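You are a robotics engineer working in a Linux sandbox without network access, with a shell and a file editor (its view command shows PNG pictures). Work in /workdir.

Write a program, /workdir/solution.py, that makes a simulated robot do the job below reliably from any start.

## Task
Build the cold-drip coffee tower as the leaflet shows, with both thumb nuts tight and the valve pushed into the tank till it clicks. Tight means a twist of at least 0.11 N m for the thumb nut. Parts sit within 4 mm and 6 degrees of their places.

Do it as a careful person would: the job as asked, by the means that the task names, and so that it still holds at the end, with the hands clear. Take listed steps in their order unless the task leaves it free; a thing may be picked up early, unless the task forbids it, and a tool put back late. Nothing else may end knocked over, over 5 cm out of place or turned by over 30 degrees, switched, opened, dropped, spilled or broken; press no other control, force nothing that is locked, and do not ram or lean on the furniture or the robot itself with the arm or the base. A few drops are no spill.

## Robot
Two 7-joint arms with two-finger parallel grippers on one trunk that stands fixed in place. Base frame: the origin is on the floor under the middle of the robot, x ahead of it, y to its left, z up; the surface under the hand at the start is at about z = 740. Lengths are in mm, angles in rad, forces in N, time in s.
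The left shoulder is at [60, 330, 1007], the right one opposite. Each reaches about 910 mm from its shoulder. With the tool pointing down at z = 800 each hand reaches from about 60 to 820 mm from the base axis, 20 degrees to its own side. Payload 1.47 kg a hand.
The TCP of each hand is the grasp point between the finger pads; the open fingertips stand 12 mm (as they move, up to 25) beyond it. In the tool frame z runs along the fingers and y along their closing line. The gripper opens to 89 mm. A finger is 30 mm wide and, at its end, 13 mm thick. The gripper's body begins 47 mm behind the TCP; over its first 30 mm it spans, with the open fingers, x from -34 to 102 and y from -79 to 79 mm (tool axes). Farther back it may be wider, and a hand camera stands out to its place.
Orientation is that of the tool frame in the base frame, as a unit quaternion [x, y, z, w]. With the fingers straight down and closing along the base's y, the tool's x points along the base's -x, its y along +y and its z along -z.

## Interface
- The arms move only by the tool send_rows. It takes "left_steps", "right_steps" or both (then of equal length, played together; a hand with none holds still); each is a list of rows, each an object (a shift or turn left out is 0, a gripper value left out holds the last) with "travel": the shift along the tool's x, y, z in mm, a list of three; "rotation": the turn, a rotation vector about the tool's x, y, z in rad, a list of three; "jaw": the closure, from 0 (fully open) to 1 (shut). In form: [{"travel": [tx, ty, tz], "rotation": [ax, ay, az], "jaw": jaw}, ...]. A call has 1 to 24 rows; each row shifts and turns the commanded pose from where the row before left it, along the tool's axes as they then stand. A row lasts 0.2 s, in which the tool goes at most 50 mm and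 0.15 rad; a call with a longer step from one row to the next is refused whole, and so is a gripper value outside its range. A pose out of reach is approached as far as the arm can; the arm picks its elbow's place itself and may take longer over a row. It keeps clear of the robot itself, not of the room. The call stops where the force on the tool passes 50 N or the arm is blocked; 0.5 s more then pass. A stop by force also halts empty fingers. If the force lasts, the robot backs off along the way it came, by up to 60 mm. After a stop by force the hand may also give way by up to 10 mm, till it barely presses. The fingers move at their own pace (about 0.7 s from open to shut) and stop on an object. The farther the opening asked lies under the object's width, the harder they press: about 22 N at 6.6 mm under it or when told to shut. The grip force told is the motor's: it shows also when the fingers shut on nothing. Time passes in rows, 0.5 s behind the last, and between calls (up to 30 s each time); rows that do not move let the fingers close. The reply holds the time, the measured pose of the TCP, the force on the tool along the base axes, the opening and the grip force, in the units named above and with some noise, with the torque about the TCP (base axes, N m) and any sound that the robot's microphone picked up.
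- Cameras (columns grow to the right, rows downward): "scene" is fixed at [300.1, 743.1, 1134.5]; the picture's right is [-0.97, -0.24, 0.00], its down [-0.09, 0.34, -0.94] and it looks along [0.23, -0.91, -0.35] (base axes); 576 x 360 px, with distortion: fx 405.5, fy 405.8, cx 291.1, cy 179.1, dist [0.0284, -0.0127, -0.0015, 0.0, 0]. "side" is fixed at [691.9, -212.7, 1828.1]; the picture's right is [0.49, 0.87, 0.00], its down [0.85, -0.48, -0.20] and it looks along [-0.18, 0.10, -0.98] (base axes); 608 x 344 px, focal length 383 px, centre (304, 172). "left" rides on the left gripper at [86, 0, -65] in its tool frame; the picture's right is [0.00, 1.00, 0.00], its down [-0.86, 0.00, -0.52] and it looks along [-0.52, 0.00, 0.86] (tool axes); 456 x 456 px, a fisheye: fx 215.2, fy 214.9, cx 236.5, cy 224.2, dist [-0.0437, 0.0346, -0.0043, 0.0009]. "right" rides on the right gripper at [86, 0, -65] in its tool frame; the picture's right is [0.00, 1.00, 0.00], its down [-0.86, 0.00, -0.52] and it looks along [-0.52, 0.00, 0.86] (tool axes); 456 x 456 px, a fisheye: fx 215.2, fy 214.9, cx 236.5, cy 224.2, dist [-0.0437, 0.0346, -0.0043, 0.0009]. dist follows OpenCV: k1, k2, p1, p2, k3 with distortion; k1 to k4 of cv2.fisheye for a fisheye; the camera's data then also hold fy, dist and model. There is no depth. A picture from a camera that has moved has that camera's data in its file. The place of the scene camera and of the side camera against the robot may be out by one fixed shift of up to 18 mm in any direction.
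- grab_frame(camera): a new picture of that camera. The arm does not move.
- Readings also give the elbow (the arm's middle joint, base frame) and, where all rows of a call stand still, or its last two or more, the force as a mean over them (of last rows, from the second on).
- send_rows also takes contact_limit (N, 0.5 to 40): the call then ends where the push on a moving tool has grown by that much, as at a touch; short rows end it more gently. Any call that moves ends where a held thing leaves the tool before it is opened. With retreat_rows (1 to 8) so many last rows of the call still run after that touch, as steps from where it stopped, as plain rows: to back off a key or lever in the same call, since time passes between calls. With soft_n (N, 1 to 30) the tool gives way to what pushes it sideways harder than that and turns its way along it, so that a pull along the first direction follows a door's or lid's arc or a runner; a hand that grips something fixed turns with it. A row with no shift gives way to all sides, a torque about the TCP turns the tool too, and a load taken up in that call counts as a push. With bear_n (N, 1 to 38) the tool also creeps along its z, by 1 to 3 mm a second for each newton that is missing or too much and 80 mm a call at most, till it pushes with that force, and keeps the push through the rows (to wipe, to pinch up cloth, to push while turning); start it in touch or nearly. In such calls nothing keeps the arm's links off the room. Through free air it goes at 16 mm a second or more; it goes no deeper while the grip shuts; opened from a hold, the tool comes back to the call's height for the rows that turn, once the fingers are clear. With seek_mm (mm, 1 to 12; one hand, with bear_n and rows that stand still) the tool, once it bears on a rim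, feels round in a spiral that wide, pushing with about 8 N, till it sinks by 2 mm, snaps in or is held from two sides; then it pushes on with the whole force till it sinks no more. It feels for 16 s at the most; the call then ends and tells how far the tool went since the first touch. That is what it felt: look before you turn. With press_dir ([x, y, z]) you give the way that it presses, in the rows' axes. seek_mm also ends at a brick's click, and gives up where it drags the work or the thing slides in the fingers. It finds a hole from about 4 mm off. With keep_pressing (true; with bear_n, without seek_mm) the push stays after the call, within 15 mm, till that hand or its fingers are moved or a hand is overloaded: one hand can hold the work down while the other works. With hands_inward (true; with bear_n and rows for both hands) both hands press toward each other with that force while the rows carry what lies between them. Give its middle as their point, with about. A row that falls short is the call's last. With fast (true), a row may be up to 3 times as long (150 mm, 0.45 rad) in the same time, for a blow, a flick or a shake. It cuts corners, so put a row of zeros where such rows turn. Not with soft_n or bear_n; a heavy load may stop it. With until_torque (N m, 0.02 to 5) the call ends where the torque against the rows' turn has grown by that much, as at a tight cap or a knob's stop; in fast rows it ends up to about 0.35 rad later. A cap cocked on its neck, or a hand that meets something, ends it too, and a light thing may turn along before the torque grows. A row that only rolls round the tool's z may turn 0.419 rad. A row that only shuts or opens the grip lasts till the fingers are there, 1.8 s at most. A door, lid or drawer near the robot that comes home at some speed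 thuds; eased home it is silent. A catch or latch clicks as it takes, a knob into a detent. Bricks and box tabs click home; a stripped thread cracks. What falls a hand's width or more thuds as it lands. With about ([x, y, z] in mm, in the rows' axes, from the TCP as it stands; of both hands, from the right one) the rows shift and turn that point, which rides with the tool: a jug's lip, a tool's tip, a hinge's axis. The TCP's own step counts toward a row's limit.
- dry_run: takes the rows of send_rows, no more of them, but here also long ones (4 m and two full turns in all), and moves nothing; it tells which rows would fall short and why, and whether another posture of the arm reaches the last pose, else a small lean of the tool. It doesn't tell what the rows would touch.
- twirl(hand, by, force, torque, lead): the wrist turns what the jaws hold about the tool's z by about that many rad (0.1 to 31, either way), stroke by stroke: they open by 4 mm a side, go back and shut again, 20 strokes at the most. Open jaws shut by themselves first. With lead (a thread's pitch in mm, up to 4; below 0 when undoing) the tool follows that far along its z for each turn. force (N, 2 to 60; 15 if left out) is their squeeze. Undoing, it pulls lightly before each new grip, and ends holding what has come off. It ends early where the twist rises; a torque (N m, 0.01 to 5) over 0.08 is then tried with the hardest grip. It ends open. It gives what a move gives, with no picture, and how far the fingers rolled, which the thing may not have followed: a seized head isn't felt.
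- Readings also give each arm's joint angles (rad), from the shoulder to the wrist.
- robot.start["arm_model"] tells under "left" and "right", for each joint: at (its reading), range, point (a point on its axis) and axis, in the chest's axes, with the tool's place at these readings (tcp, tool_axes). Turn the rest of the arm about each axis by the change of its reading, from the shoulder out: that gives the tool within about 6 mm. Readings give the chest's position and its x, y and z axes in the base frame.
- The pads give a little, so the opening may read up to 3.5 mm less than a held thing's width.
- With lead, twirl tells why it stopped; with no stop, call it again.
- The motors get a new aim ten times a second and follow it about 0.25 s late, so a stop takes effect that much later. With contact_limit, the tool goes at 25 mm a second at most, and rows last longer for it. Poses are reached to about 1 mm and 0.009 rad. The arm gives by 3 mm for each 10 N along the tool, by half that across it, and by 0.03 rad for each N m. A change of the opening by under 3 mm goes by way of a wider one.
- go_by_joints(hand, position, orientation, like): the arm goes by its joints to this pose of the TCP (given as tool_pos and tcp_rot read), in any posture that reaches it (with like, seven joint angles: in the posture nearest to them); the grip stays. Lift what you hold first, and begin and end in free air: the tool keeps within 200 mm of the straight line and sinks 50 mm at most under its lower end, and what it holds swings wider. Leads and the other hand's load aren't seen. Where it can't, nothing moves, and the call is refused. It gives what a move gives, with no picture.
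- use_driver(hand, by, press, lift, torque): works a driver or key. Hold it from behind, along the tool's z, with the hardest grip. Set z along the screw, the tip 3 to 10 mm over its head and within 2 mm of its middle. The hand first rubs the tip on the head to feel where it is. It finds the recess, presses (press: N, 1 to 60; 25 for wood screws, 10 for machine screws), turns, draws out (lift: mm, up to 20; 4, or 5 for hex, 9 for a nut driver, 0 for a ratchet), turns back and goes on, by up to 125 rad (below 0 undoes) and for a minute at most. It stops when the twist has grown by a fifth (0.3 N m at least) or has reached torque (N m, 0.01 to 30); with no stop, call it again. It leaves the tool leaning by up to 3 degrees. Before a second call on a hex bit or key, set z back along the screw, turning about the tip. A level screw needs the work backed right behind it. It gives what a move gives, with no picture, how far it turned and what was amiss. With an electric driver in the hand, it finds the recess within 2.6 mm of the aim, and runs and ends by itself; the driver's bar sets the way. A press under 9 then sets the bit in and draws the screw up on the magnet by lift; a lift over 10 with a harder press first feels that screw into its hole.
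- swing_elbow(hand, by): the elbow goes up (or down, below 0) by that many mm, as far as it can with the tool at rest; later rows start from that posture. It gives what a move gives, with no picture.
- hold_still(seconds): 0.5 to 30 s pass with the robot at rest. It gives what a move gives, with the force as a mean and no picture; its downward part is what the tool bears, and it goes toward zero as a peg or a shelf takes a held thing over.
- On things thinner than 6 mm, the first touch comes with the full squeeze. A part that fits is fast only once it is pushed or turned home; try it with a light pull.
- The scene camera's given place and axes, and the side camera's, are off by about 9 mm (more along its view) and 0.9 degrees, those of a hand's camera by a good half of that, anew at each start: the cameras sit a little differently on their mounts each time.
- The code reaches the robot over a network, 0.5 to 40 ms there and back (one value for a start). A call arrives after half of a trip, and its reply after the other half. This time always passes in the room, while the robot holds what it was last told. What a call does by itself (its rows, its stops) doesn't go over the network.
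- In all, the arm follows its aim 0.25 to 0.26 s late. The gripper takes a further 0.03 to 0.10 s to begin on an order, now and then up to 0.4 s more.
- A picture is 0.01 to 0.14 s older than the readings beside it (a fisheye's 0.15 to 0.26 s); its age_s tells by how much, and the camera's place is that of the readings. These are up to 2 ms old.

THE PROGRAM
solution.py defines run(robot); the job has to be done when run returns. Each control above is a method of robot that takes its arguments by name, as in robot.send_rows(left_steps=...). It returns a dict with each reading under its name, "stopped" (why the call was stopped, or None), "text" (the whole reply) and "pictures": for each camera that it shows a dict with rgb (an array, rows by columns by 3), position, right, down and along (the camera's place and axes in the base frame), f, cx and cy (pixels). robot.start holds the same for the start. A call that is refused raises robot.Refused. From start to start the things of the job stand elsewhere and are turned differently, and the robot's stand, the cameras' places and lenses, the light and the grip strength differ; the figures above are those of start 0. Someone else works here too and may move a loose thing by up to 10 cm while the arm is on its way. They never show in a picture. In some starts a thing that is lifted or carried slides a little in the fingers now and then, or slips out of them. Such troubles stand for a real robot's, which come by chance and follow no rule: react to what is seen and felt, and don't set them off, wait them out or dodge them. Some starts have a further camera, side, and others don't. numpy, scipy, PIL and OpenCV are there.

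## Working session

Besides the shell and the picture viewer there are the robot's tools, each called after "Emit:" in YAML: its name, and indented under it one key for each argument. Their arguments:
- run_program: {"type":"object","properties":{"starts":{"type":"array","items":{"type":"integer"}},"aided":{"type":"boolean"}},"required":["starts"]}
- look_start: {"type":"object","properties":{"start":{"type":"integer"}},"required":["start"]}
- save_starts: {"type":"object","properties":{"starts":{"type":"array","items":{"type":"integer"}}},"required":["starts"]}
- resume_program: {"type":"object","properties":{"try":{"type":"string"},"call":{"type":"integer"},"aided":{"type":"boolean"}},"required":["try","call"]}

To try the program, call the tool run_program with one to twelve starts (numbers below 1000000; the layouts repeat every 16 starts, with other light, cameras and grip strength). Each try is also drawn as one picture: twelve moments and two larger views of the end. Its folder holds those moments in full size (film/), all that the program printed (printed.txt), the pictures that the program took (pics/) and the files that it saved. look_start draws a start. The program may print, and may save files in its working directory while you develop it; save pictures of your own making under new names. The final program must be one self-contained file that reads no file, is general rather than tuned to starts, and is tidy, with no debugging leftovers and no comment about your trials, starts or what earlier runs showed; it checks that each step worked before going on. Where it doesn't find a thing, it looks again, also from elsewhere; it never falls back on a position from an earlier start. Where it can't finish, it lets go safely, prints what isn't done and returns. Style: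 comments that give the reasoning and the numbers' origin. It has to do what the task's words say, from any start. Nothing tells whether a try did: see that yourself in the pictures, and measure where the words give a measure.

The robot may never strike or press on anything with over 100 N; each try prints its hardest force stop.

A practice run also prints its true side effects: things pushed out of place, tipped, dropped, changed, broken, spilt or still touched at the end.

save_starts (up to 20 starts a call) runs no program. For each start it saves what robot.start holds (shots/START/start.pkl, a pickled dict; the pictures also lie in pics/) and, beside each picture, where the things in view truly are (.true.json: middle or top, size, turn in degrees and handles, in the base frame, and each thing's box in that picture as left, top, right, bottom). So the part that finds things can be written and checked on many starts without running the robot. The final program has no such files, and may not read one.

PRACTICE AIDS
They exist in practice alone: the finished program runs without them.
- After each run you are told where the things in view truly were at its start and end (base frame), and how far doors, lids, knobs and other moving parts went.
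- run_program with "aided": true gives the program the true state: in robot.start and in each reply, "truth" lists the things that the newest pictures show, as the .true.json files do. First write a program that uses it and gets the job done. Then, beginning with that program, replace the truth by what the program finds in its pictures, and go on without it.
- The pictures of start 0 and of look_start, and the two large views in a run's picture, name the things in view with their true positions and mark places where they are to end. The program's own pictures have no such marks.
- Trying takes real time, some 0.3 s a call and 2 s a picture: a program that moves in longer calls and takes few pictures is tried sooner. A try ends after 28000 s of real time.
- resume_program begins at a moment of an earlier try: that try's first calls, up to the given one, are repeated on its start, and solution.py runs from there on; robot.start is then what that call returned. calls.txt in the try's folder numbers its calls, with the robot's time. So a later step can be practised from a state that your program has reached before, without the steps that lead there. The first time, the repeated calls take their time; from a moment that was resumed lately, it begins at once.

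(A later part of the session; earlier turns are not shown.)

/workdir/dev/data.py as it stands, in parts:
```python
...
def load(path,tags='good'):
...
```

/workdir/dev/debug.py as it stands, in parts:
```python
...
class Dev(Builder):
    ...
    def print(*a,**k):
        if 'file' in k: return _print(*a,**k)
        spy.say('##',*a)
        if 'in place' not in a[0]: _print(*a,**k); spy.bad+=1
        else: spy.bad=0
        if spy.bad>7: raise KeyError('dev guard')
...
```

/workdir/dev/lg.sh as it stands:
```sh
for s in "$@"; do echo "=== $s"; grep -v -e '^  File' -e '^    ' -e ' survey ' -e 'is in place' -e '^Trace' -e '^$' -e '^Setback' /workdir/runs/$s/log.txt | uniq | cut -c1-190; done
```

View /workdir/runs/022_start16/film.png

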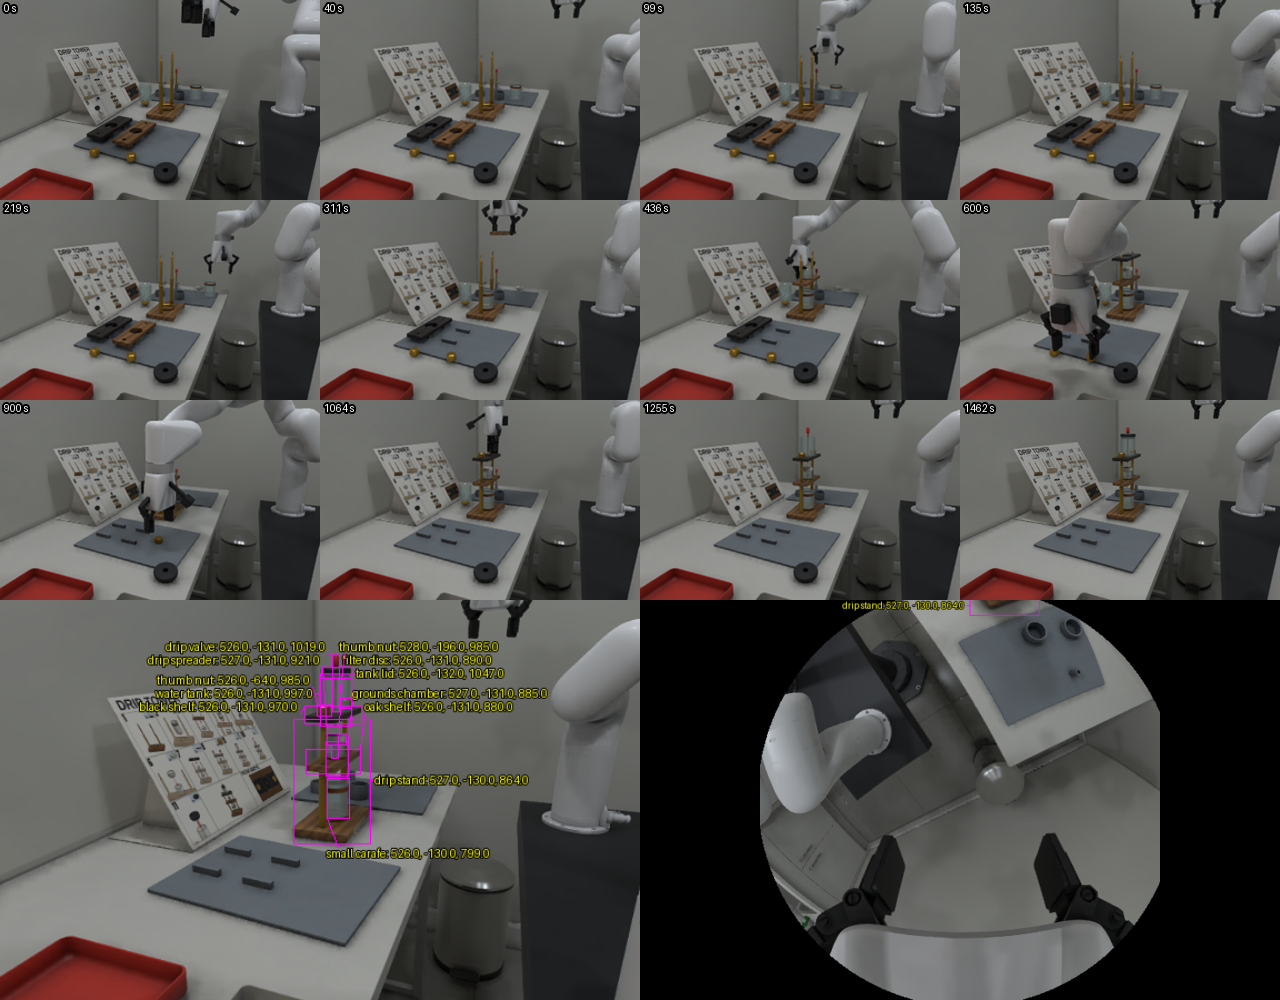

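```bash
cd /workdir; bash dev/lg.sh 022_start16 | grep -v twirl
```

```text
=== 022_start16
24 40     adopt
81 152     adopt
89 161 == reach
89 161 == carafe
99 207   confirm False 3 [] err [52.6 79.   0.5] tilt 0/0
99 207   stray carafe err [52.6 79.   0.5] tilt 0/0
99 207 ## Looking for the carafe again.
99 207   found again carafe [ 403. -425.  785.] err [-0.3  0.2  0.5] tilt 0/0
108 220   confirm True 3 [(0.43, 0)] err [-0.4 -0.4  0.5] tilt 0/0
108 220   grasp right slant -0 roll 0 hold [-0.   0.  58.6] cost -10.8 [-0.5 -0.3  0.1  2.6  0.   0.8 -2.3]
113 229   held gap 55.5
123 247   grip change [0. 0. 0.] [0. 0. 0.] c 0.28 err [-0.2 -0.3 -0. ] tilt 0/0 | prior err [-0.2 -0.3 -0. ] tilt 0/0
123 247   tower True 3 c 0.40 0.40 err [-0.9 -0.5 -0. ] tilt 0/0 yaw 0.4 | host err [-0.9 -0.5 -0. ] tilt 0/0 yaw 0.4
126 255   let go: off plan [0.1 0.  0.1] pokes [22.1]
137 271   tower True 3 c 0.43 0.43 err [-0.9 -0.7 -0. ] tilt 0/0 yaw 0.5 | host err [-0.9 -0.7 -0. ] tilt 0/0 yaw 0.5
137 271   seat [0.49 0.36] err [-0.7 -0.3  0.2] tilt 0/0 z 21.7 cpu 69
137 271 == oak shelf
146 288   confirm True 3 [(0.44, 0)] err [ 0.  -0.5  0.5] tilt 0/0 yaw -0.5
146 288   grasp right slant -0 roll 0 hold [-8.   0.  18.7] cost -10.4 [ 0.3  0.8  0.5  1.4 -0.5  1.  -1.3]
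151 298   held gap 57.8
160 312   grip change [0. 0. 0.] [0. 0. 0.] c 0.50 err [ 0.2 -0.3 -0.1] tilt 0/0 yaw -0.4 | prior err [ 0.2 -0.3 -0.1] tilt 0/0 yaw -0.4
160 312   tower True 3 c 0.48 0.48 err [-1.2 -0.8 -0. ] tilt 0/0 yaw 0.5 | host err [-1.2 -0.8 -0. ] tilt 0/0 yaw 0.5
164 324   let go: off plan [ 0.5 -0.8 -0. ] pokes [135.0]
175 337   tower True 3 c 0.37 0.37 err [-0.7 -0.7 -0. ] tilt 0/0 yaw 0.4 | host err [-0.7 -0.7 -0. ] tilt 0/0 yaw 0.4
175 337   seat [0.45 0.  ] err [-0.3 -0.4  0.7] tilt 0/0 yaw -0.6 z 135.2 cpu 78
175 337 == grounds chamber
184 352   confirm True 3 [(0.47, 0)] err [-0.2 -0.1  0. ] tilt 0/0
184 352   grasp right slant -0 roll 0 hold [-0.   0.  65.9] cost -10.2 [-0.4  0.7  0.2  1.3 -0.2  1.1 -2.8]
189 363   held gap 39.4
198 376   grip change [0. 0. 0.] [0. 0. 0.] c 0.32 err [ 0.1 -0.6  0.4] tilt 0/0 | prior err [ 0.1 -0.6  0.4] tilt 0/0
198 376   tower True 3 c 0.21 0.38 err [-0.8 -0.5 -0. ] tilt 0/0 yaw 0.5 | host err [-0.2 -0.3  0.6] tilt 0/0 yaw -0.6
209 390   let go: off plan [ 0.6 -0.3 -0.1] pokes [127.3, 131.2, 128.1, 131.2, 109.9]
220 404   tower True 3 c 0.43 0.45 err [-0.8 -0.6 -0. ] tilt 0/0 yaw 0.4 | host err [-0.3 -0.4  0.4] tilt 0/0 yaw 0.3
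220 404   seat [0.58 0.19] err [-0.1 -0.7  0.1] tilt 0/0 z 110.1 cpu 85
220 404 == filter disc
229 421   confirm True 3 [(0.34, 0)] err [-0.3  0.1 -0. ] tilt 0/0
229 421   grasp right slant -0 roll 0 hold [-0.   0.  51.4] cost -10.1 [-0.5  0.6  0.   1.7 -0.   0.9 -2.5]
234 431   held gap 11.7
244 450   grip change [0. 0. 0.] [0. 0. 0.] c 0.31 err [ 0.1  0.2 -0.1] tilt 0/0 | prior err [ 0.1  0.2 -0.1] tilt 0/0
244 450   tower True 3 c 0.40 0.48 err [-1.  -0.6 -0. ] tilt 0/0 yaw 0.4 | host err [-0.3 -0.5  0.2] tilt 0/0
247 456   let go: off plan [-1.   0.8 -0.8] pokes [154.2]
258 469   tower True 3 c 0.49 0.47 err [-1.  -0.7 -0. ] tilt 0/0 yaw 0.5 | host err [-0.3 -0.6  0.2] tilt 0/0
258 469   seat [0.36 0.15 0.08] err [-0.1 -0.4 -1.6] tilt 0/0 z 129.4 cpu 92
258 469 == drip spreader
267 483   confirm True 3 [(0.44, 0)] err [-0.6 -0.4  0.6] tilt 0/0
267 483   grasp right slant -0 roll 0 hold [ 5.   0.  29.2] cost -10.7 [-0.4  0.3 -0.3  2.3  0.1  0.6 -2.3]
272 490   held gap 40.3
282 507   grip change [0. 0. 0.] [0. 0. 0.] c 0.05 err [ 0.7 -0.5 -0.4] tilt 0/0 | prior err [ 0.7 -0.5 -0.4] tilt 0/0
282 507   tower True 3 c 0.22 0.45 err [-0.9 -0.4 -0. ] tilt 0/0 yaw 0.5 | host err [-0.4 -0.3  0.2] tilt 0/0
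285 512   let go: off plan [0.8 0.5 0.8] pokes [173.8]
296 526   tower True 3 c 0.44 0.45 err [-0.7 -0.3 -0. ] tilt 0/0 yaw 0.3 | host err [-0.1 -0.2  0.2] tilt 0/0
296 526   seat [0.5  0.28] err [-0.2  0.3  1.3] tilt 1/0 z 173.7 cpu 98
296 526 == black shelf
306 548   confirm True 3 [(0.41, 0)] err [ 0.1 -0.4  0.5] tilt 0/0 yaw -0.6
306 548   grasp left slant -0 roll 0 hold [ 8.   0.  15.7] cost -10.3 [-0.   0.6  0.4  1.7 -0.3  0.9 -2. ]
311 557   held gap 58.0
320 570   grip change [0. 0. 0.] [0. 0. 0.] c 0.45 err [-0.1 -0.1  0.2] tilt 0/0 yaw -0.6 | prior err [-0.1 -0.1  0.2] tilt 0/0 yaw -0.6
320 570   tower True 3 c 0.32 0.32 err [-0.2 -0.3 -0. ] tilt 0/0 yaw 0.2 | host err [-0.2 -0.3 -0. ] tilt 0/0 yaw 0.2
323 576   let go: off plan [-0.6 -0.1 -0.2] pokes [224.8]
334 589   tower False 3 c 0.20 0.20 err [-0.1 -0.2 -0. ] tilt 0/0 yaw 0.3 | host err [-0.1 -0.2 -0. ] tilt 0/0 yaw 0.3
334 589   seat [0.47 0.06] err [0.1 0.6 0.9] tilt 0/0 yaw -0.1 z 225.4 cpu 107
334 589 == thumb nut
343 606   confirm True 3 [(0.45, 0), (0.3, 87)] err [-0.5 -0.3  0.1] tilt 0/0
343 606   grasp left slant -0 roll 0 hold [-0.   0.  26.4] cost -10.9 [ 0.1  0.   0.   2.5 -0.   0.6  0.1]
348 614   held gap 24.2
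358 630   grip change [0. 0. 0.] [0. 0. 0.] c 0.32 err [ 0.  -0.2 -0.5] tilt 0/0 | prior err [ 0.  -0.2 -0.5] tilt 0/0
358 630   tower True 3 c 0.38 0.38 err [ 0.1 -0.8 -0. ] tilt 0/0 yaw 0.4 | host err [ 0.1 -0.8 -0. ] tilt 0/0 yaw 0.4
362 638   felt grip [0. 0. 0.] [248.0]
365 642   let go: off plan [-0.4  0.6  0.4] pokes [242.1]
376 655   tower True 3 c 0.37 0.37 err [ 0.5 -0.6 -0. ] tilt 0/0 yaw 0.5 | host err [ 0.5 -0.6 -0. ] tilt 0/0 yaw 0.5
376 655   seat [0.39 0.47 0.38] err [ 1.2 -0.4  1.2] tilt 1/0 z 243.1 cpu 114
376 655 == tighten
394 821   tower True 3 c 0.48 0.48 err [ 0.1 -0.1 -0. ] tilt 0/0 yaw 0.3 | host err [ 0.1 -0.1 -0. ] tilt 0/0 yaw 0.3
394 821   seat [0.49 0.42 0.22] err [-0.3 -0.3  0.5] tilt 0/0 z 236.4 cpu 116
394 821   nut err [-0.3 -0.3  0.5] tilt 0/0 z 236.4
394 821 == thumb nut
404 847   confirm True 3 [(0.26, 0), (0.33, 89)] err [1.7 1.2 1. ] tilt 88/90
404 847   grasp left slant 60 roll 0 hold [16.6  0.  26. ] cost -9.9 [-0.   0.5 -0.   1.8  0.6  1.   0.2]
409 855   held gap 24.4
409 855   set down [457.4 135.  748. ]
411 863     astray left [ 1.12  0.91 -0.71  2.79 -0.18 -1.49  0.54] [ 0.37  0.7   0.01  2.82 -0.13 -1.42 -0.06] 1.4
413 864   grip change [0. 0. 0.] [0. 0. 0.] c 0.31 err [-0.6  0.5  1.1] tilt 0/2 | prior err [-0.6  0.5  1.1] tilt 0/2
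414 867     astray left [ 1.12  0.92 -0.71  2.8  -0.17 -1.5   0.54] [ 0.37  0.7   0.01  2.82 -0.13 -1.42 -0.06] 1.9
415 869   let go: off plan [ 0.6 -0.1  2. ] pokes [10.0]
429 896   confirm True 3 [(0.46, 0)] err [-1.2  0.4  0.1] tilt 0/0
429 896   grasp right slant -0 roll 0 hold [-0.   0.  26.4] cost -10.3 [ 0.5  0.8  0.5  1.5 -0.4  1.  -2.7]
434 906   held gap 24.8
444 923   grip change [0. 0. 0.] [0. 0. 0.] c 0.37 err [-0.3  0.4  0.6] tilt 0/0 | prior err [-0.3  0.4  0.6] tilt 0/0
444 923   tower True 3 c 0.37 0.37 err [-0.  -0.3 -0. ] tilt 0/0 yaw 0.5 | host err [-0.  -0.3 -0. ] tilt 0/0 yaw 0.5
448 931   felt grip [0. 0. 0.] [248.0]
451 935   let go: off plan [-0.4  0.2  0.3] pokes [242.0]
462 946   tower True 3 c 0.12 0.12 err [-0.  -0.5 -0. ] tilt 0/0 yaw 0.6 | host err [-0.  -0.5 -0. ] tilt 0/0 yaw 0.6
462 946   seat [0.43 0.52 0.32] err [ 0.  -0.5  0.2] tilt 1/0 z 242.1 cpu 136
462 946 == tighten
480 1113   tower True 3 c 0.38 0.38 err [-1.  -0.8 -0. ] tilt 0/0 yaw -0.3 | host err [-1.  -0.8 -0. ] tilt 0/0 yaw -0.3
480 1113   seat [0.48 0.38 0.19] err [-0.3 -0.8  0.1] tilt 1/0 z 236.0 cpu 138
480 1113   nut err [-0.3 -0.8  0.1] tilt 1/0 z 236.0
480 1113 == water tank
489 1131   confirm True 3 [(0.42, 0)] err [-0.7 -0.   0.6] tilt 0/0
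489 1131   grasp right slant -0 roll 0 hold [ 5.   0.  82.4] cost -10.5 [ 0.1  0.6  0.1  1.5 -0.   1.1 -1.1]
495 1145   held gap 57.8
504 1159   grip change [0. 0. 0.] [0. 0. 0.] c 0.00 err [ 0.2 -0.1 -0. ] tilt 0/0 | prior err [ 0.2 -0.1 -0. ] tilt 0/0
504 1159   tower True 3 c 0.42 0.51 err [-0.6 -0.5 -0. ] tilt 0/0 yaw -0.1 | host err [-0.1  0.2  0.7] tilt 0/0 yaw -0.3
507 1166   let go: off plan [ 0.2 -0.2  0.3] pokes [209.3]
518 1179   tower True 3 c 0.37 0.48 err [-0.9 -0.7 -0. ] tilt 0/0 yaw -0.1 | host err [-0.1 -0.1  0.6] tilt 0/0 yaw -0.3
518 1179   seat [0.44 0.22] err [-0.2 -0.4 -0.4] tilt 1/0 z 208.0 cpu 147
518 1179 == drip valve
527 1194   confirm True 3 [(0.44, 0)] err [-0.4  0.1  0.3] tilt 0/0
527 1194   grasp right slant -0 roll 0 hold [ -0.    0.  122.4] cost -10.1 [-0.3  0.3  0.   1.7 -0.   1.1 -2.9]
532 1204   held gap 11.6
542 1220   grip change [0. 0. 0.] [0. 0. 0.] c 0.40 err [-0.   0.4 -0.4] tilt 0/0 | prior err [-0.   0.4 -0.4] tilt 0/0
542 1220   tower True 3 c 0.41 0.00 err [-1.4 -0.3 -0. ] tilt 0/0 yaw -0.1 | host err [-0.5 -0.  -0.4] tilt 1/0
545 1230     send_rows heard: snap
545 1230   let go: off plan [ 0.7 -0.2  0.2] pokes [217.2]
556 1242   tower True 3 c 0.37 0.00 err [-1.2 -0.5 -0. ] tilt 0/0 yaw -0.2 | host err [-0.1 -0.2 -0.4] tilt 1/0
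556 1242   seat [0.5  0.26] err [-0.4 -0.1 -1.3] tilt 0/0 z 216.3 cpu 154
556 1242 == tank lid
566 1265   confirm True 3 [(0.41, 10), (0.28, 170)] err [-0.5  0.2  0.3] tilt 11/12
566 1265   grasp left slant 15 roll 0 hold [ 5.5  0.  28. ] cost -10.4 [ 0.6 -0.2 -0.8  2.8  0.7  0.5 -1. ]
571 1274   held gap 57.4
581 1294   grip change [0. 0. 0.] [0. 0. 0.] c 0.34 err [-0.5  0.1  0.4] tilt 0/1 | prior err [-0.5  0.1  0.4] tilt 0/1
581 1294   tower False 3 c 0.00 0.00 err [-0.6 -0.3 -0. ] tilt 0/0 yaw -0.2 | host err [-0.2  0.2 -0.3] tilt 1/0
581 1294   set down [427.4 165.  748. ]
584 1301   grip change [0. 0. 0.] [0. 0. 0.] c 0.23 err [-0.2  0.7  0.1] tilt 0/0 | prior err [-0.2  0.7  0.1] tilt 0/0
586 1305   let go: off plan [-0.  -0.7  0.5] pokes [8.5]
592 1319     astray right [-1.04 -0.68  0.92  2.12  0.77  1.41  1.88] [ 0.12 -0.35  0.07  2.19  0.22  1.12  2.32] 2.0
602 1335     adopt
610 1343 ## Setback: the tower was not where it had been.
612 1348 == tank lid
621 1361   confirm True 3 [(0.42, 0), (0.27, 180)] err [-0.9  0.1  0.6] tilt 0/0
621 1361   grasp right slant -0 roll 0 hold [-0.   0.  27.7] cost -10.4 [ 0.5  0.9  0.6  1.4 -0.5  1.1 -2.8]
626 1370   held gap 57.6
629 1379     astray right [ 0.08  0.11  0.35  1.57 -0.03  1.48 -1.92] [ 0.39  0.09  0.01  1.56 -0.    1.49 -1.95] 12.5
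629 1379 ## Setback: the right arm fell short of its goal.
629 1379   set down [427.4 165.  748. ]
633 1389   grip change [0. 0. 0.] [0. 0. 0.] c 0.22 err [-0.5  0.5 -0.9] tilt 0/5 | prior err [-0.5  0.5 -0.9] tilt 0/5
635 1393   let go: off plan [-0.3 -0.2  0.6] pokes [8.6]
638 1396 == tank lid
647 1407   confirm True 3 [(0.41, 0), (0.27, 180)] err [-0.1 -0.4  0.6] tilt 0/0
647 1407   grasp right slant -0 roll 0 hold [-0.   0.  27.7] cost -10.7 [ 0.5  0.7  0.5  1.6 -0.4  1.  -2.1]
652 1415   held gap 57.5
662 1434   grip change [0. 0. 0.] [0. 0. 0.] c 0.41 err [-0.1  0.3  0.1] tilt 0/0 | prior err [-0.1  0.3  0.1] tilt 0/0
662 1434   tower True 3 c 0.12 0.00 err [-0.7 -0.7 -0. ] tilt 0/0 yaw -0.1 | host err [-0.5 -0.5 -0.4] tilt 0/0
665 1443   let go: off plan [0.1 0.4 0.2] pokes [299.2]
676 1456   tower True 3 c 0.34 0.00 err [-0.9 -0.5 -0. ] tilt 0/0 yaw -0.2 | host err [ 0.5 -0.4 -0.4] tilt 1/0
676 1456   seat [0.42 0.  ] err [ 0.1 -0.5  0.3] tilt 1/0 z 298.7 cpu 182
679 1462 ## The tower is built.
```

```bash
cd /workdir; bash dev/lg.sh 022_start25 | head -90 | grep -v -e 'tower True' -e 'held gap' | tail -60; bash dev/lg.sh 022_start26 | grep -B8 -A22 'tower False'
```

```text
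88 156 == reach
88 156 == carafe
98 202   confirm True 3 [(0.41, 0)] err [0.  0.8 0.5] tilt 0/0
98 202   grasp right slant -0 roll 0 hold [-0.   0.  58.6] cost -10.8 [-0.3 -0.1  0.3  2.5  0.   0.8 -1.4]
112 227   grip change [0. 0. 0.] [0. 0. 0.] c 0.32 err [-0.8  0.3  0.1] tilt 0/0 | prior err [-0.8  0.3  0.1] tilt 0/0
115 235   let go: off plan [ 0.5  0.2 -0.1] pokes [21.9]
126 252   seat [0.5  0.39] err [-0.9  0.6 -0.4] tilt 0/0 z 21.1 cpu 61
126 252 == oak shelf
136 274   confirm True 3 [(0.43, 0)] err [-0.4 -0.4  0.5] tilt 0/0 yaw -0.0
136 274   grasp left slant -0 roll 0 hold [-8.   0.  18.7] cost -10.2 [ 0.1  0.5  0.2  1.9 -0.1  0.8 -0.4]
142 285     send_rows stopped in row 1 (left hand): the held thing left the tool; the commanded pose is now the measured one
142 285     astray left [ 0.04  0.56  0.34  1.83 -0.25  0.81 -1.06] [ 0.68  0.41  0.07  1.32 -0.03  1.42 -2.25] 478.8
142 285 ## Setback: the oak shelf has left the fingers.
144 287 ## Looking for the oak shelf again.
162 312   found again oak shelf [590. 145. 765.] err [-0.2 -0.4  0.5] tilt 0/0 yaw 0.2
162 312 == oak shelf
171 330   confirm True 3 [(0.41, 0)] err [ 0.3 -0.6  0.5] tilt 0/0 yaw 0.3
171 330   grasp left slant -0 roll 0 hold [-8.   0.  18.7] cost -10.2 [ 0.5  0.5 -0.2  1.8  0.1  0.8  2.7]
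186 355   grip change [1.1 0.7 1.8] [-0.   2.9  0.1] c 0.48 err [ 0.7 -0.9  0.6] tilt 3/3 yaw 0.1 | prior err [-0.6 -0.4  2.4] tilt 0/3 yaw 0.3
190 367   let go: off plan [-0.8  0.4  0.5] pokes [135.5]
201 380   seat [0.52 0.  ] err [ 0.2 -0.9  0.8] tilt 0/0 yaw -0.4 z 135.3 cpu 80
201 380 == grounds chamber
211 399   confirm True 3 [(0.47, 0)] err [-0.6  0.2 -0. ] tilt 0/0
211 399   grasp right slant -0 roll 0 hold [-0.   0.  65.9] cost -10.4 [-0.3  0.8  0.6  1.4 -0.5  1.1 -2.8]
225 424   grip change [0. 0. 0.] [0. 0. 0.] c 0.32 err [ 0.2  0.7 -0.2] tilt 0/1 | prior err [ 0.2  0.7 -0.2] tilt 0/1
228 431   let go: off plan [0.6 0.4 0.4] pokes [110.4]
239 444   seat [0.52 0.15] err [0.4 0.7 0. ] tilt 0/0 z 110.0 cpu 86
239 444 == filter disc
248 461   confirm True 3 [(0.32, 0)] err [ 0.4  0.2 -0. ] tilt 0/0
248 461   grasp right slant -0 roll 0 hold [-0.   0.  51.4] cost -10.9 [-0.6  0.1 -0.1  2.3  0.   0.7 -2.2]
263 487   grip change [0. 0. 0.] [0. 0. 0.] c 0.26 err [-0.3 -0.1 -0.4] tilt 0/0 | prior err [-0.3 -0.1 -0.4] tilt 0/0
266 494   let go: off plan [ 0.1 -0.1 -1.3] pokes [153.7]
277 505   seat [0.42 0.21 0.16] err [-0.1  0.5 -2.3] tilt 1/0 z 128.7 cpu 93
277 505 == drip spreader
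286 520   confirm True 3 [(0.49, 0)] err [-0.   0.8  0.6] tilt 0/0
286 520   grasp right slant -0 roll 0 hold [ 5.   0.  29.2] cost -10.2 [-0.5  0.3  0.2  2.  -0.1  0.8 -2.9]
300 547   grip change [0. 0. 0.] [0. 0. 0.] c 0.10 err [-0.8  0.3 -0.5] tilt 0/2 | prior err [-0.8  0.3 -0.5] tilt 0/2
303 552   let go: off plan [ 0.3 -0.1  1.3] pokes [174.3]
314 566   seat [0.58 0.27] err [-0.2  0.8  0. ] tilt 0/0 z 172.4 cpu 100
314 566 == black shelf
324 588   confirm True 3 [(0.4, 0)] err [-0.5 -0.5  0.5] tilt 0/0 yaw 0.1
324 588   grasp left slant -0 roll 0 hold [-0.   0.  15.7] cost -10.4 [ 0.4  0.8 -0.3  1.4  0.2  1.  -0.7]
330 600     send_rows stopped in row 9 (left hand): the held thing left the tool; the commanded pose is now the measured one
330 600     astray left [ 0.24  0.64  0.04  1.64 -0.03  0.87 -2.06] [ 0.68  0.43  0.05  1.29 -0.02  1.42 -2.26] 425.1
330 600 ## Setback: the black shelf has left the fingers.
332 602 ## Looking for the black shelf again.
347 624   found again black shelf [672. 151. 765.] err [ 0.3 -0.3  0.5] tilt 0/0 yaw -0.3
347 624 == black shelf
356 642   confirm True 3 [(0.42, 0)] err [ 0.8 -0.5  0.5] tilt 0/0 yaw -0.3
356 642   grasp left slant -0 roll 0 hold [-0.   0.  15.7] cost -10.3 [ 0.7  0.8 -0.5  1.4  0.4  1.   2.3]
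371 668   grip change [0. 0. 0.] [0. 0. 0.] c 0.28 err [-0.4  0.6 -0.1] tilt 0/1 yaw 0.1 | prior err [-0.4  0.6 -0.1] tilt 0/1 yaw 0.1
371 668   tower False 3 c 0.22 0.22 err [-0.3 -0.8 -0. ] tilt 0/0 yaw 0.2 | host err [-0.3 -0.8 -0. ] tilt 0/0 yaw 0.2
371 668   set down [653.8 -90.  740. ]
375 680   grip change [0. 0. 0.] [0. 0. 0.] c 0.39 err [-0.5 -0.4 -0. ] tilt 0/1 yaw -0.3 | prior err [-0.5 -0.4 -0. ] tilt 0/1 yaw -0.3
377 684   let go: off plan [ 0.3 -0.9 -0.1] pokes [19.9]
380 688     astray left [ 0.47  0.75 -0.25  1.43  0.2   0.99  1.49] [-0.35 -0.74 -0.14  2.18 -0.09  1.69 -1.51] 863.7
380 688 ## Setback: there is no free way for the arm.
382 691 == black shelf
382 691 Traceback (most recent call last):
ValueError: <<run_path>.Thing object at 0x7f7b8050b710> is not in list
80 144     astray left [-0.72  0.52  1.16  1.88 -0.54  1.1   0.38] [ 0.28  0.25 -0.    1.9   0.    0.99  0.  ] 1.5
84 151     adopt
89 156 == reach
89 156 == carafe
99 201   confirm True 3 [(0.38, 0)] err [ 0.7 -0.2  0.5] tilt 0/0
99 201   grasp right slant -0 roll 0 hold [-0.   0.  58.6] cost -10.8 [ 0.2  0.  -0.3  2.3  0.   0.8 -2.3]
104 210   held gap 55.4
114 227   grip change [0. 0. 0.] [0. 0. 0.] c 0.31 err [ 0.3 -0.9  0. ] tilt 0/0 | prior err [ 0.3 -0.9  0. ] tilt 0/0
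114 227   tower False 3 c 0.11 0.11 err [18.5  9.6 -0. ] tilt 0/0 yaw -15.2 | host err [18.5  9.6 -0. ] tilt 0/0 yaw -15.2
114 227   set down [574.8 -45.  740. ]
117 234   grip change [0. 0. 0.] [0. 0. 0.] c 0.24 err [ 0.2 -1.   0.5] tilt 0/0 | prior err [ 0.2 -1.   0.5] tilt 0/0
120 243   let go: off plan [-0.2 -1.8  0.1] pokes [8.1]
142 276 ## Setback: the tower was not where it had been.
144 278 == carafe
153 293   confirm True 3 [(0.42, 0)] err [ 0.  -0.1  0.5] tilt 0/0
153 293   grasp right slant -0 roll 0 hold [-0.   0.  58.6] cost -10.8 [-0.2 -0.   0.3  2.4  0.   0.8 -1.4]
158 304   held gap 55.8
168 323   grip change [0. 0. 0.] [0. 0. 0.] c 0.36 err [ 0.2 -0.9  0.5] tilt 0/0 | prior err [ 0.2 -0.9  0.5] tilt 0/0
168 323   tower True 3 c 0.36 0.36 err [-1.3  0.3  0. ] tilt 0/0 yaw 0.2 | host err [-1.3  0.3  0. ] tilt 0/0 yaw 0.2
171 332   let go: off plan [1.3 0.  0.1] pokes [22.1]
182 349   tower True 3 c 0.39 0.39 err [-1.3  0.2  0. ] tilt 0/0 yaw 0.2 | host err [-1.3  0.2  0. ] tilt 0/0 yaw 0.2
182 349   seat [0.43 0.35] err [-0.2 -0.7  0.9] tilt 0/0 z 22.4 cpu 77
182 349 == oak shelf
192 371   confirm True 3 [(0.41, 0)] err [0.1 1.2 0.5] tilt 0/0 yaw -0.1
192 371   grasp left slant -0 roll 0 hold [-8.   0.  18.7] cost -10.2 [-0.   0.3  0.2  2.2 -0.1  0.7 -2.1]
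197 380   held gap 58.2
206 394   grip change [0. 0. 0.] [0. 0. 0.] c 0.50 err [-0.3  0.6 -0.3] tilt 0/1 yaw 0.4 | prior err [-0.3  0.6 -0.3] tilt 0/1 yaw 0.4
206 394   tower True 3 c 0.42 0.42 err [-0.1  0.1  0. ] tilt 0/0 yaw 0.1 | host err [-0.1  0.1  0. ] tilt 0/0 yaw 0.1
217 411   let go: off plan [-0.1  0.8 -0.2] pokes [224.5, 227.3, 224.8, 227.5, 134.8]
228 424   tower True 3 c 0.36 0.36 err [-0.7  0.5  0. ] tilt 0/0 yaw 0.5 | host err [-0.7  0.5  0. ] tilt 0/0 yaw 0.5
228 424   seat [0.46 0.  ] err [0.1 0.9 0.6] tilt 0/0 yaw -0.2 z 135.1 cpu 86
--
342 614 == black shelf
344 623     adopt
353 636   confirm True 3 [(0.41, 0)] err [-0.   1.2  0.5] tilt 0/0 yaw -0.0
353 636   grasp left slant -0 roll 0 hold [-0.   0.  15.7] cost -10.1 [ 0.1  0.6  0.   1.7 -0.   0.8 -2.2]
358 645   held gap 58.0
368 660   grip change [0. 0. 0.] [0. 0. 0.] c 0.46 err [0.  1.2 0.1] tilt 0/0 yaw 0.2 | prior err [0.  1.2 0.1] tilt 0/0 yaw 0.2
368 660   tower True 3 c 0.32 0.32 err [0.2 0.9 0. ] tilt 0/0 yaw 0.3 | host err [0.2 0.9 0. ] tilt 0/0 yaw 0.3
371 666   let go: off plan [ 0.1 -0.  -0.3] pokes [224.7]
382 678   tower False 3 c 0.25 0.25 err [-0.2  0.2  0. ] tilt 0/0 yaw 0.4 | host err [-0.2  0.2  0. ] tilt 0/0 yaw 0.4
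382 678   seat [0.46 0.14] err [0.6 0.4 0.5] tilt 1/0 yaw 0.2 z 225.0 cpu 116
382 678 == thumb nut
391 695   confirm True 3 [(0.45, 21)] err [-0.   1.5 -0. ] tilt 21/21
391 695   grasp left slant -0 roll 0 hold [-0.   0.  26.4] cost -9.5 [ 0.7 -0.2 -0.1  2.8 -0.9  0.3 -2.7]
396 704   held gap 24.6
406 720   grip change [0. 0. 0.] [0. 0. 0.] c 0.23 err [ 0.4 -0.5 -0.4] tilt 0/1 | prior err [ 0.4 -0.5 -0.4] tilt 0/1
406 720   tower True 3 c 0.37 0.37 err [0.2 0.6 0. ] tilt 0/0 yaw 0.4 | host err [0.2 0.6 0. ] tilt 0/0 yaw 0.4
410 728   felt grip [0. 0. 0.] [247.8]
413 732   let go: off plan [ 0.  -0.7  0. ] pokes [241.7]
424 743   tower True 3 c 0.46 0.46 err [-0.   0.6  0. ] tilt 0/0 yaw 0.4 | host err [-0.   0.6  0. ] tilt 0/0 yaw 0.4
424 743   seat [0.32 0.51 0.43] err [0.3 1.  0.7] tilt 0/0 z 242.6 cpu 125
424 743 == tighten
428 808     twirl fingers rolled: 14.992
430 866     twirl fingers rolled: 14.992
432 903     twirl fingers rolled: 7.365
432 903     twirl stopped: the twist at the wrist rose to the torque asked for
442 914   tower True 3 c 0.39 0.39 err [0.8 1.1 0. ] tilt 0/0 yaw 0.3 | host err [0.8 1.1 0. ] tilt 0/0 yaw 0.3
442 914   seat [0.47 0.39 0.26] err [-0.1  1.   0.7] tilt 1/0 z 236.6 cpu 128
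442 914   nut err [-0.1  1.   0.7] tilt 1/0 z 236.6
442 914 == thumb nut
451 927   confirm True 3 [(0.39, 32), (0.32, 89)] err [-0.   1.   0.1] tilt 30/30
451 927   grasp left slant -0 roll 0 hold [-0.   0.  27.4] cost -8.7 [-0.3  0.1 -0.2  2.5  0.7  0.9 -2.5]
```

```bash
cd /workdir; cat > /tmp/m1.py <<'EOF'
import pickle,glob,sys,numpy as np
for run in sorted(glob.glob('/workdir/runs/02[12]_*')):
    last={}; print(run)
    for f in sorted(glob.glob(run+'/d0*.pkl'))[:22]:
        d=pickle.load(open(f,'rb'))
        for i,v in enumerate(d['views']):
            for t in v['truth']:
                n=t['name']
                if n=='thumb nut' or (v['load'] and v['load'][0]==n): continue
                c=np.array(t['centre'])
                if n in last and np.linalg.norm(c-last[n][0])>8 and c[2]<870 and (np.linalg.norm(c-last[n][0])<115):
                    print('   ',n,last[n][0],'->',c,'last seen',last[n][1],'now',f[-16:],i,v['tool'][:3,3].round())
                last[n]=(c,(f[-16:],i,v['tool'][:3,3].round().tolist()))
EOF
python /tmp/m1.py
```

```text
/workdir/runs/021_start16
/workdir/runs/021_start18
    oak shelf [488. 149. 765.] -> [535. 114. 772.] last seen ('d006_confirm.pkl', 2, [486.0, 112.0, 807.0]) now 8/d007_again.pkl 0 [ 497.   51. 1058.]
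/workdir/runs/021_start19
    grounds chamber [602. -64. 775.] -> [552.  -4. 764.] last seen ('9/d009_tower.pkl', 2, [457.0, -74.0, 973.0]) now d010_confirm.pkl 0 [601. -64. 855.]
/workdir/runs/021_start23
    drip stand [ 701. -114.  864.] -> [ 619. -125.  864.] last seen ('3/d002_tower.pkl', 2, [648.0, -148.0, 1030.0]) now d003_confirm.pkl 0 [ 546. -130. 1030.]
    drip stand [ 619. -125.  864.] -> [ 607. -116.  864.] last seen ('3/d005_tower.pkl', 2, [603.0, -174.0, 1030.0]) now d006_confirm.pkl 0 [ 536. -128. 1030.]
    small carafe [ 556. -254.  785.] -> [ 560. -354.  785.] last seen ('3/d010_tower.pkl', 2, [583.0, -174.0, 1030.0]) now d011_confirm.pkl 0 [ 559. -256.  857.]
/workdir/runs/021_start25
/workdir/runs/021_start26
/workdir/runs/022_start16
    small carafe [ 456. -346.  785.] -> [ 403. -425.  785.] last seen ('/d001_survey.pkl', 25, [478.0, 117.0, 910.0]) now d002_confirm.pkl 0 [ 453. -347.  866.]
/workdir/runs/022_start18
    filter disc [ 313. -532.  759.] -> [ 308. -583.  759.] last seen ('8/d013_tower.pkl', 2, [580.0, -178.0, 965.0]) now d014_confirm.pkl 0 [ 312. -531.  822.]
/workdir/runs/022_start19
    grounds chamber [602. -64. 775.] -> [626.  10. 766.] last seen ('9/d009_tower.pkl', 2, [458.0, -74.0, 973.0]) now d010_confirm.pkl 0 [601. -65. 855.]
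/workdir/runs/022_start23
    drip stand [ 701. -114.  864.] -> [ 603. -122.  864.] last seen ('3/d002_tower.pkl', 2, [648.0, -148.0, 1029.0]) now d003_confirm.pkl 0 [ 558. -256.  859.]
/workdir/runs/022_start25
/workdir/runs/022_start26
    drip stand [468. -52. 864.] -> [448. -61. 864.] last seen ('/d001_survey.pkl', 23, [567.0, 187.0, 909.0]) now /d001_survey.pkl 24 [524. 155. 910.]
```

```bash
cd /workdir; cat dev/t14.py | head -40; cat dev/g6.py; grep -h -e 'stray' -e 'Looking' runs/022_*/log.txt
```

```text
exec(open('/workdir/dev/data.py').read())
def err(th,T):
    c=[x for x in T if x.kind is th.kind]; 
    if not c: return 999,0,None
    if th.kind.round:
        # truth gives the middle of the bounding box
        p=carry(th.pose,th.kind.skin); m=th.middle
        t=min(c,key=lambda x:np.linalg.norm(m-x.t['centre'])); return np.linalg.norm(m-t.t['centre']),lean_of(th.pose)-t.t['tilt'],t
    t=c[0]; d=np.degrees(heading_of(th.pose)-heading_of(t.pose)); per=360 if th.kind in(GLASS_BOARD,LEAFLET) else 180
    return apart(th.pose,t.pose),(d+per/2)%per-per/2,t
def draw(v,things,target,half=60,size=240):
    c=v.pose[:3,3]; a=unit(target-c); r=unit(np.cross(a,UP+[1e-3,0,0])); d=np.cross(a,r); D=np.linalg.norm(target-c)
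    g=(np.arange(size)-size/2+.5)*2*half/size
    uv=v.pixels(target+g[None,:,None]*r+g[:,None,None]*d).astype(np.float32); im=cv2.remap(np.clip(v.rgb/v.camera.white*200,0,255).astype(np.uint8),uv,None,cv2.INTER_CUBIC)
    for th in things:
        e=carry(inverse(th.pose),c[None]); o,sh=th.kind.outline(e[None]); ok=sh[0]&~th.kind.hides(o[0,:,:3],e)
        for p in carry(th.pose,o[0,ok,:3])-c:
            p=p*D/(p@a); cv2.circle(im,(int((p@r/half+1)*size/2),int((p@d/half+1)*size/2)),1,(0,255,0),-1)
    return im
if __name__=='__main__':
  for i in map(int,sys.argv[1:]):
    f=SURVEYS[i]; cams,views=load(f); T=true_things(views); found=[]; area=(240,-720,960,640); out=[]
    if f.split('/')[3][-2:] in ('20','28'): views=views[:18]
    for k in (GLASS_BOARD,SHELF_BOARD,STAND,OAK_SHELF,BLACK_SHELF,LEAFLET,TRAY,VALVE,NUT,NUT,CHAMBER,CARAFE,TANK,LID,SPREADER,FILTER):
        t0=time.time(); log.clear(); 
        th=find(k,[v for v in views if v.tag=='high' or k.round],found,area if k.round else (area[0],-720,1000,720))
        if not th: out.append((k.name,f,0,0,999,0,0,0,9)); continue
        found.append(th); c=[m for m,x in log if x is th][0]; col=likeness(k,th.pose[None],best_views(th,views,found),found[:-1])[1][0]
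        false=max([0]+[m for m,x in log if err(x,T)[0]>40])
        out.append((k.name,f,time.time()-t0,c,*err(th,T)[:2],false,col,max([0]+[m/c for m,x in log if err(x,T)[0]<40 and abs(err(x,T)[1])>10])))
        if k is SHELF_BOARD:
            P=np.vstack([carry(t.pose,t.kind.skin) for t in found]); area=(P[:,0].min()-50,P[:,1].min()-130,P[:,0].max()+130,P[:,1].max()+130)
    pickle.dump(out,open(f'/tmp/ev{i}.pkl','wb'))
exec(open("/workdir/dev/g1.py").read().rsplit("if __name__",1)[0])
def terr(th,views):
    c=[t for v in views for t in v.truth if NAMES.get(t['name']) is th.kind]
    if not c: return None,0
    t=min(c,key=lambda t:np.linalg.norm(th.middle-t['centre'])); return th.middle-t['centre'],t['tilt']
if __name__=='__main__':
  R={}; n={}
  for f in sorted(f for p in sys.argv[1:] for f in glob.glob('/workdir/runs/%s/d*_confirm.pkl'%p)):
    d=pickle.load(open(f,'rb')); key=f[:-17],d['things'][d['i']][0]; n[key]=n.get(key,0)+1
    if n[key]>6: continue
    d,views,things=undump(f); th=things[d['i']]; e0,_=terr(th,views)
    if e0 is None: continue
    log.clear(); t0=time.time(); m,s=find_close(th,views,[t for t in things if t is not th]); e,tilt=terr(s,views); e=np.linalg.norm(e); a=abs(lean_of(s.pose)-tilt)
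    there=np.linalg.norm(e0)<12
    if there and (e>1.8 or a>3 or m<.28) or not there and m>.2: print(f[14:33],th.kind.name,'there' if there else 'gone','m %.2f e %.1f tilt %.0f/%d'%(m,e,lean_of(s.pose),tilt),[(round(float(m),2),round(lean_of(x.pose))) for m,x in log])
    if there: R.setdefault(th.kind.name,[]).append((m,e,a,time.time()-t0))
  for k,r in R.items(): r=np.array(r); print('%-16s'%k,len(r),'m %.2f-%.2f e %.1f/%.1f t %.1f'%(r[:,0].min(),r[:,0].max(),r[:,1].mean(),r[:,1].max(),r[:,3].mean()))
99 207   stray carafe err [52.6 79.   0.5] tilt 0/0
99 207 ## Looking for the carafe again.
411 863     astray left [ 1.12  0.91 -0.71  2.79 -0.18 -1.49  0.54] [ 0.37  0.7   0.01  2.82 -0.13 -1.42 -0.06] 1.4
414 867     astray left [ 1.12  0.92 -0.71  2.8  -0.17 -1.5   0.54] [ 0.37  0.7   0.01  2.82 -0.13 -1.42 -0.06] 1.9
592 1319     astray right [-1.04 -0.68  0.92  2.12  0.77  1.41  1.88] [ 0.12 -0.35  0.07  2.19  0.22  1.12  2.32] 2.0
629 1379     astray right [ 0.08  0.11  0.35  1.57 -0.03  1.48 -1.92] [ 0.39  0.09  0.01  1.56 -0.    1.49 -1.95] 12.5
211 395   stray filter disc err [ 5.5 50.5 -0. ] tilt 0/0
211 395 ## Looking for the filter disc again.
306 560     astray right [ 0.49  1.14  0.59  0.84 -0.56  1.28  2.5 ] [ 0.77  1.08 -0.07  0.84  0.07  1.22  2.28] 2.5
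315 573     astray right [ 0.52  1.18  0.59  0.78 -0.56  1.31  2.5 ] [ 0.77  1.1  -0.07  0.82  0.06  1.23  2.28] 2.2
69 131     astray right [-0.95  0.58  1.74  2.25 -0.66  1.1  -1.51] [ 0.66 -0.06 -0.01  2.28 -0.    0.92 -2.02] 2.0
177 344   stray grounds chamber err [-25.  -75.2   9. ] tilt 0/47
177 344 ## Looking for the grounds chamber again.
79 146     astray left [-0.09  0.96  0.71  0.93 -0.56  1.43  0.22] [ 0.24  0.85  0.    0.95  0.    1.34 -0.  ] 1.7
127 254     astray right [-0.88  0.53  1.14  2.03 -0.59  0.96 -1.8 ] [ 0.1   0.25  0.05  2.06 -0.02  0.83 -2.2 ] 3.2
142 285     astray left [ 0.04  0.56  0.34  1.83 -0.25  0.81 -1.06] [ 0.68  0.41  0.07  1.32 -0.03  1.42 -2.25] 478.8
144 287 ## Looking for the oak shelf again.
330 600     astray left [ 0.24  0.64  0.04  1.64 -0.03  0.87 -2.06] [ 0.68  0.43  0.05  1.29 -0.02  1.42 -2.26] 425.1
332 602 ## Looking for the black shelf again.
380 688     astray left [ 0.47  0.75 -0.25  1.43  0.2   0.99  1.49] [-0.35 -0.74 -0.14  2.18 -0.09  1.69 -1.51] 863.7
80 144     astray left [-0.72  0.52  1.16  1.88 -0.54  1.1   0.38] [ 0.28  0.25 -0.    1.9   0.    0.99  0.  ] 1.5
314 574     astray right [ 0.24  0.89 -0.67  1.41  0.59  1.05  0.5 ] [-0.2   0.76 -0.03  1.44  0.03  0.95  0.8 ] 1.3
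```

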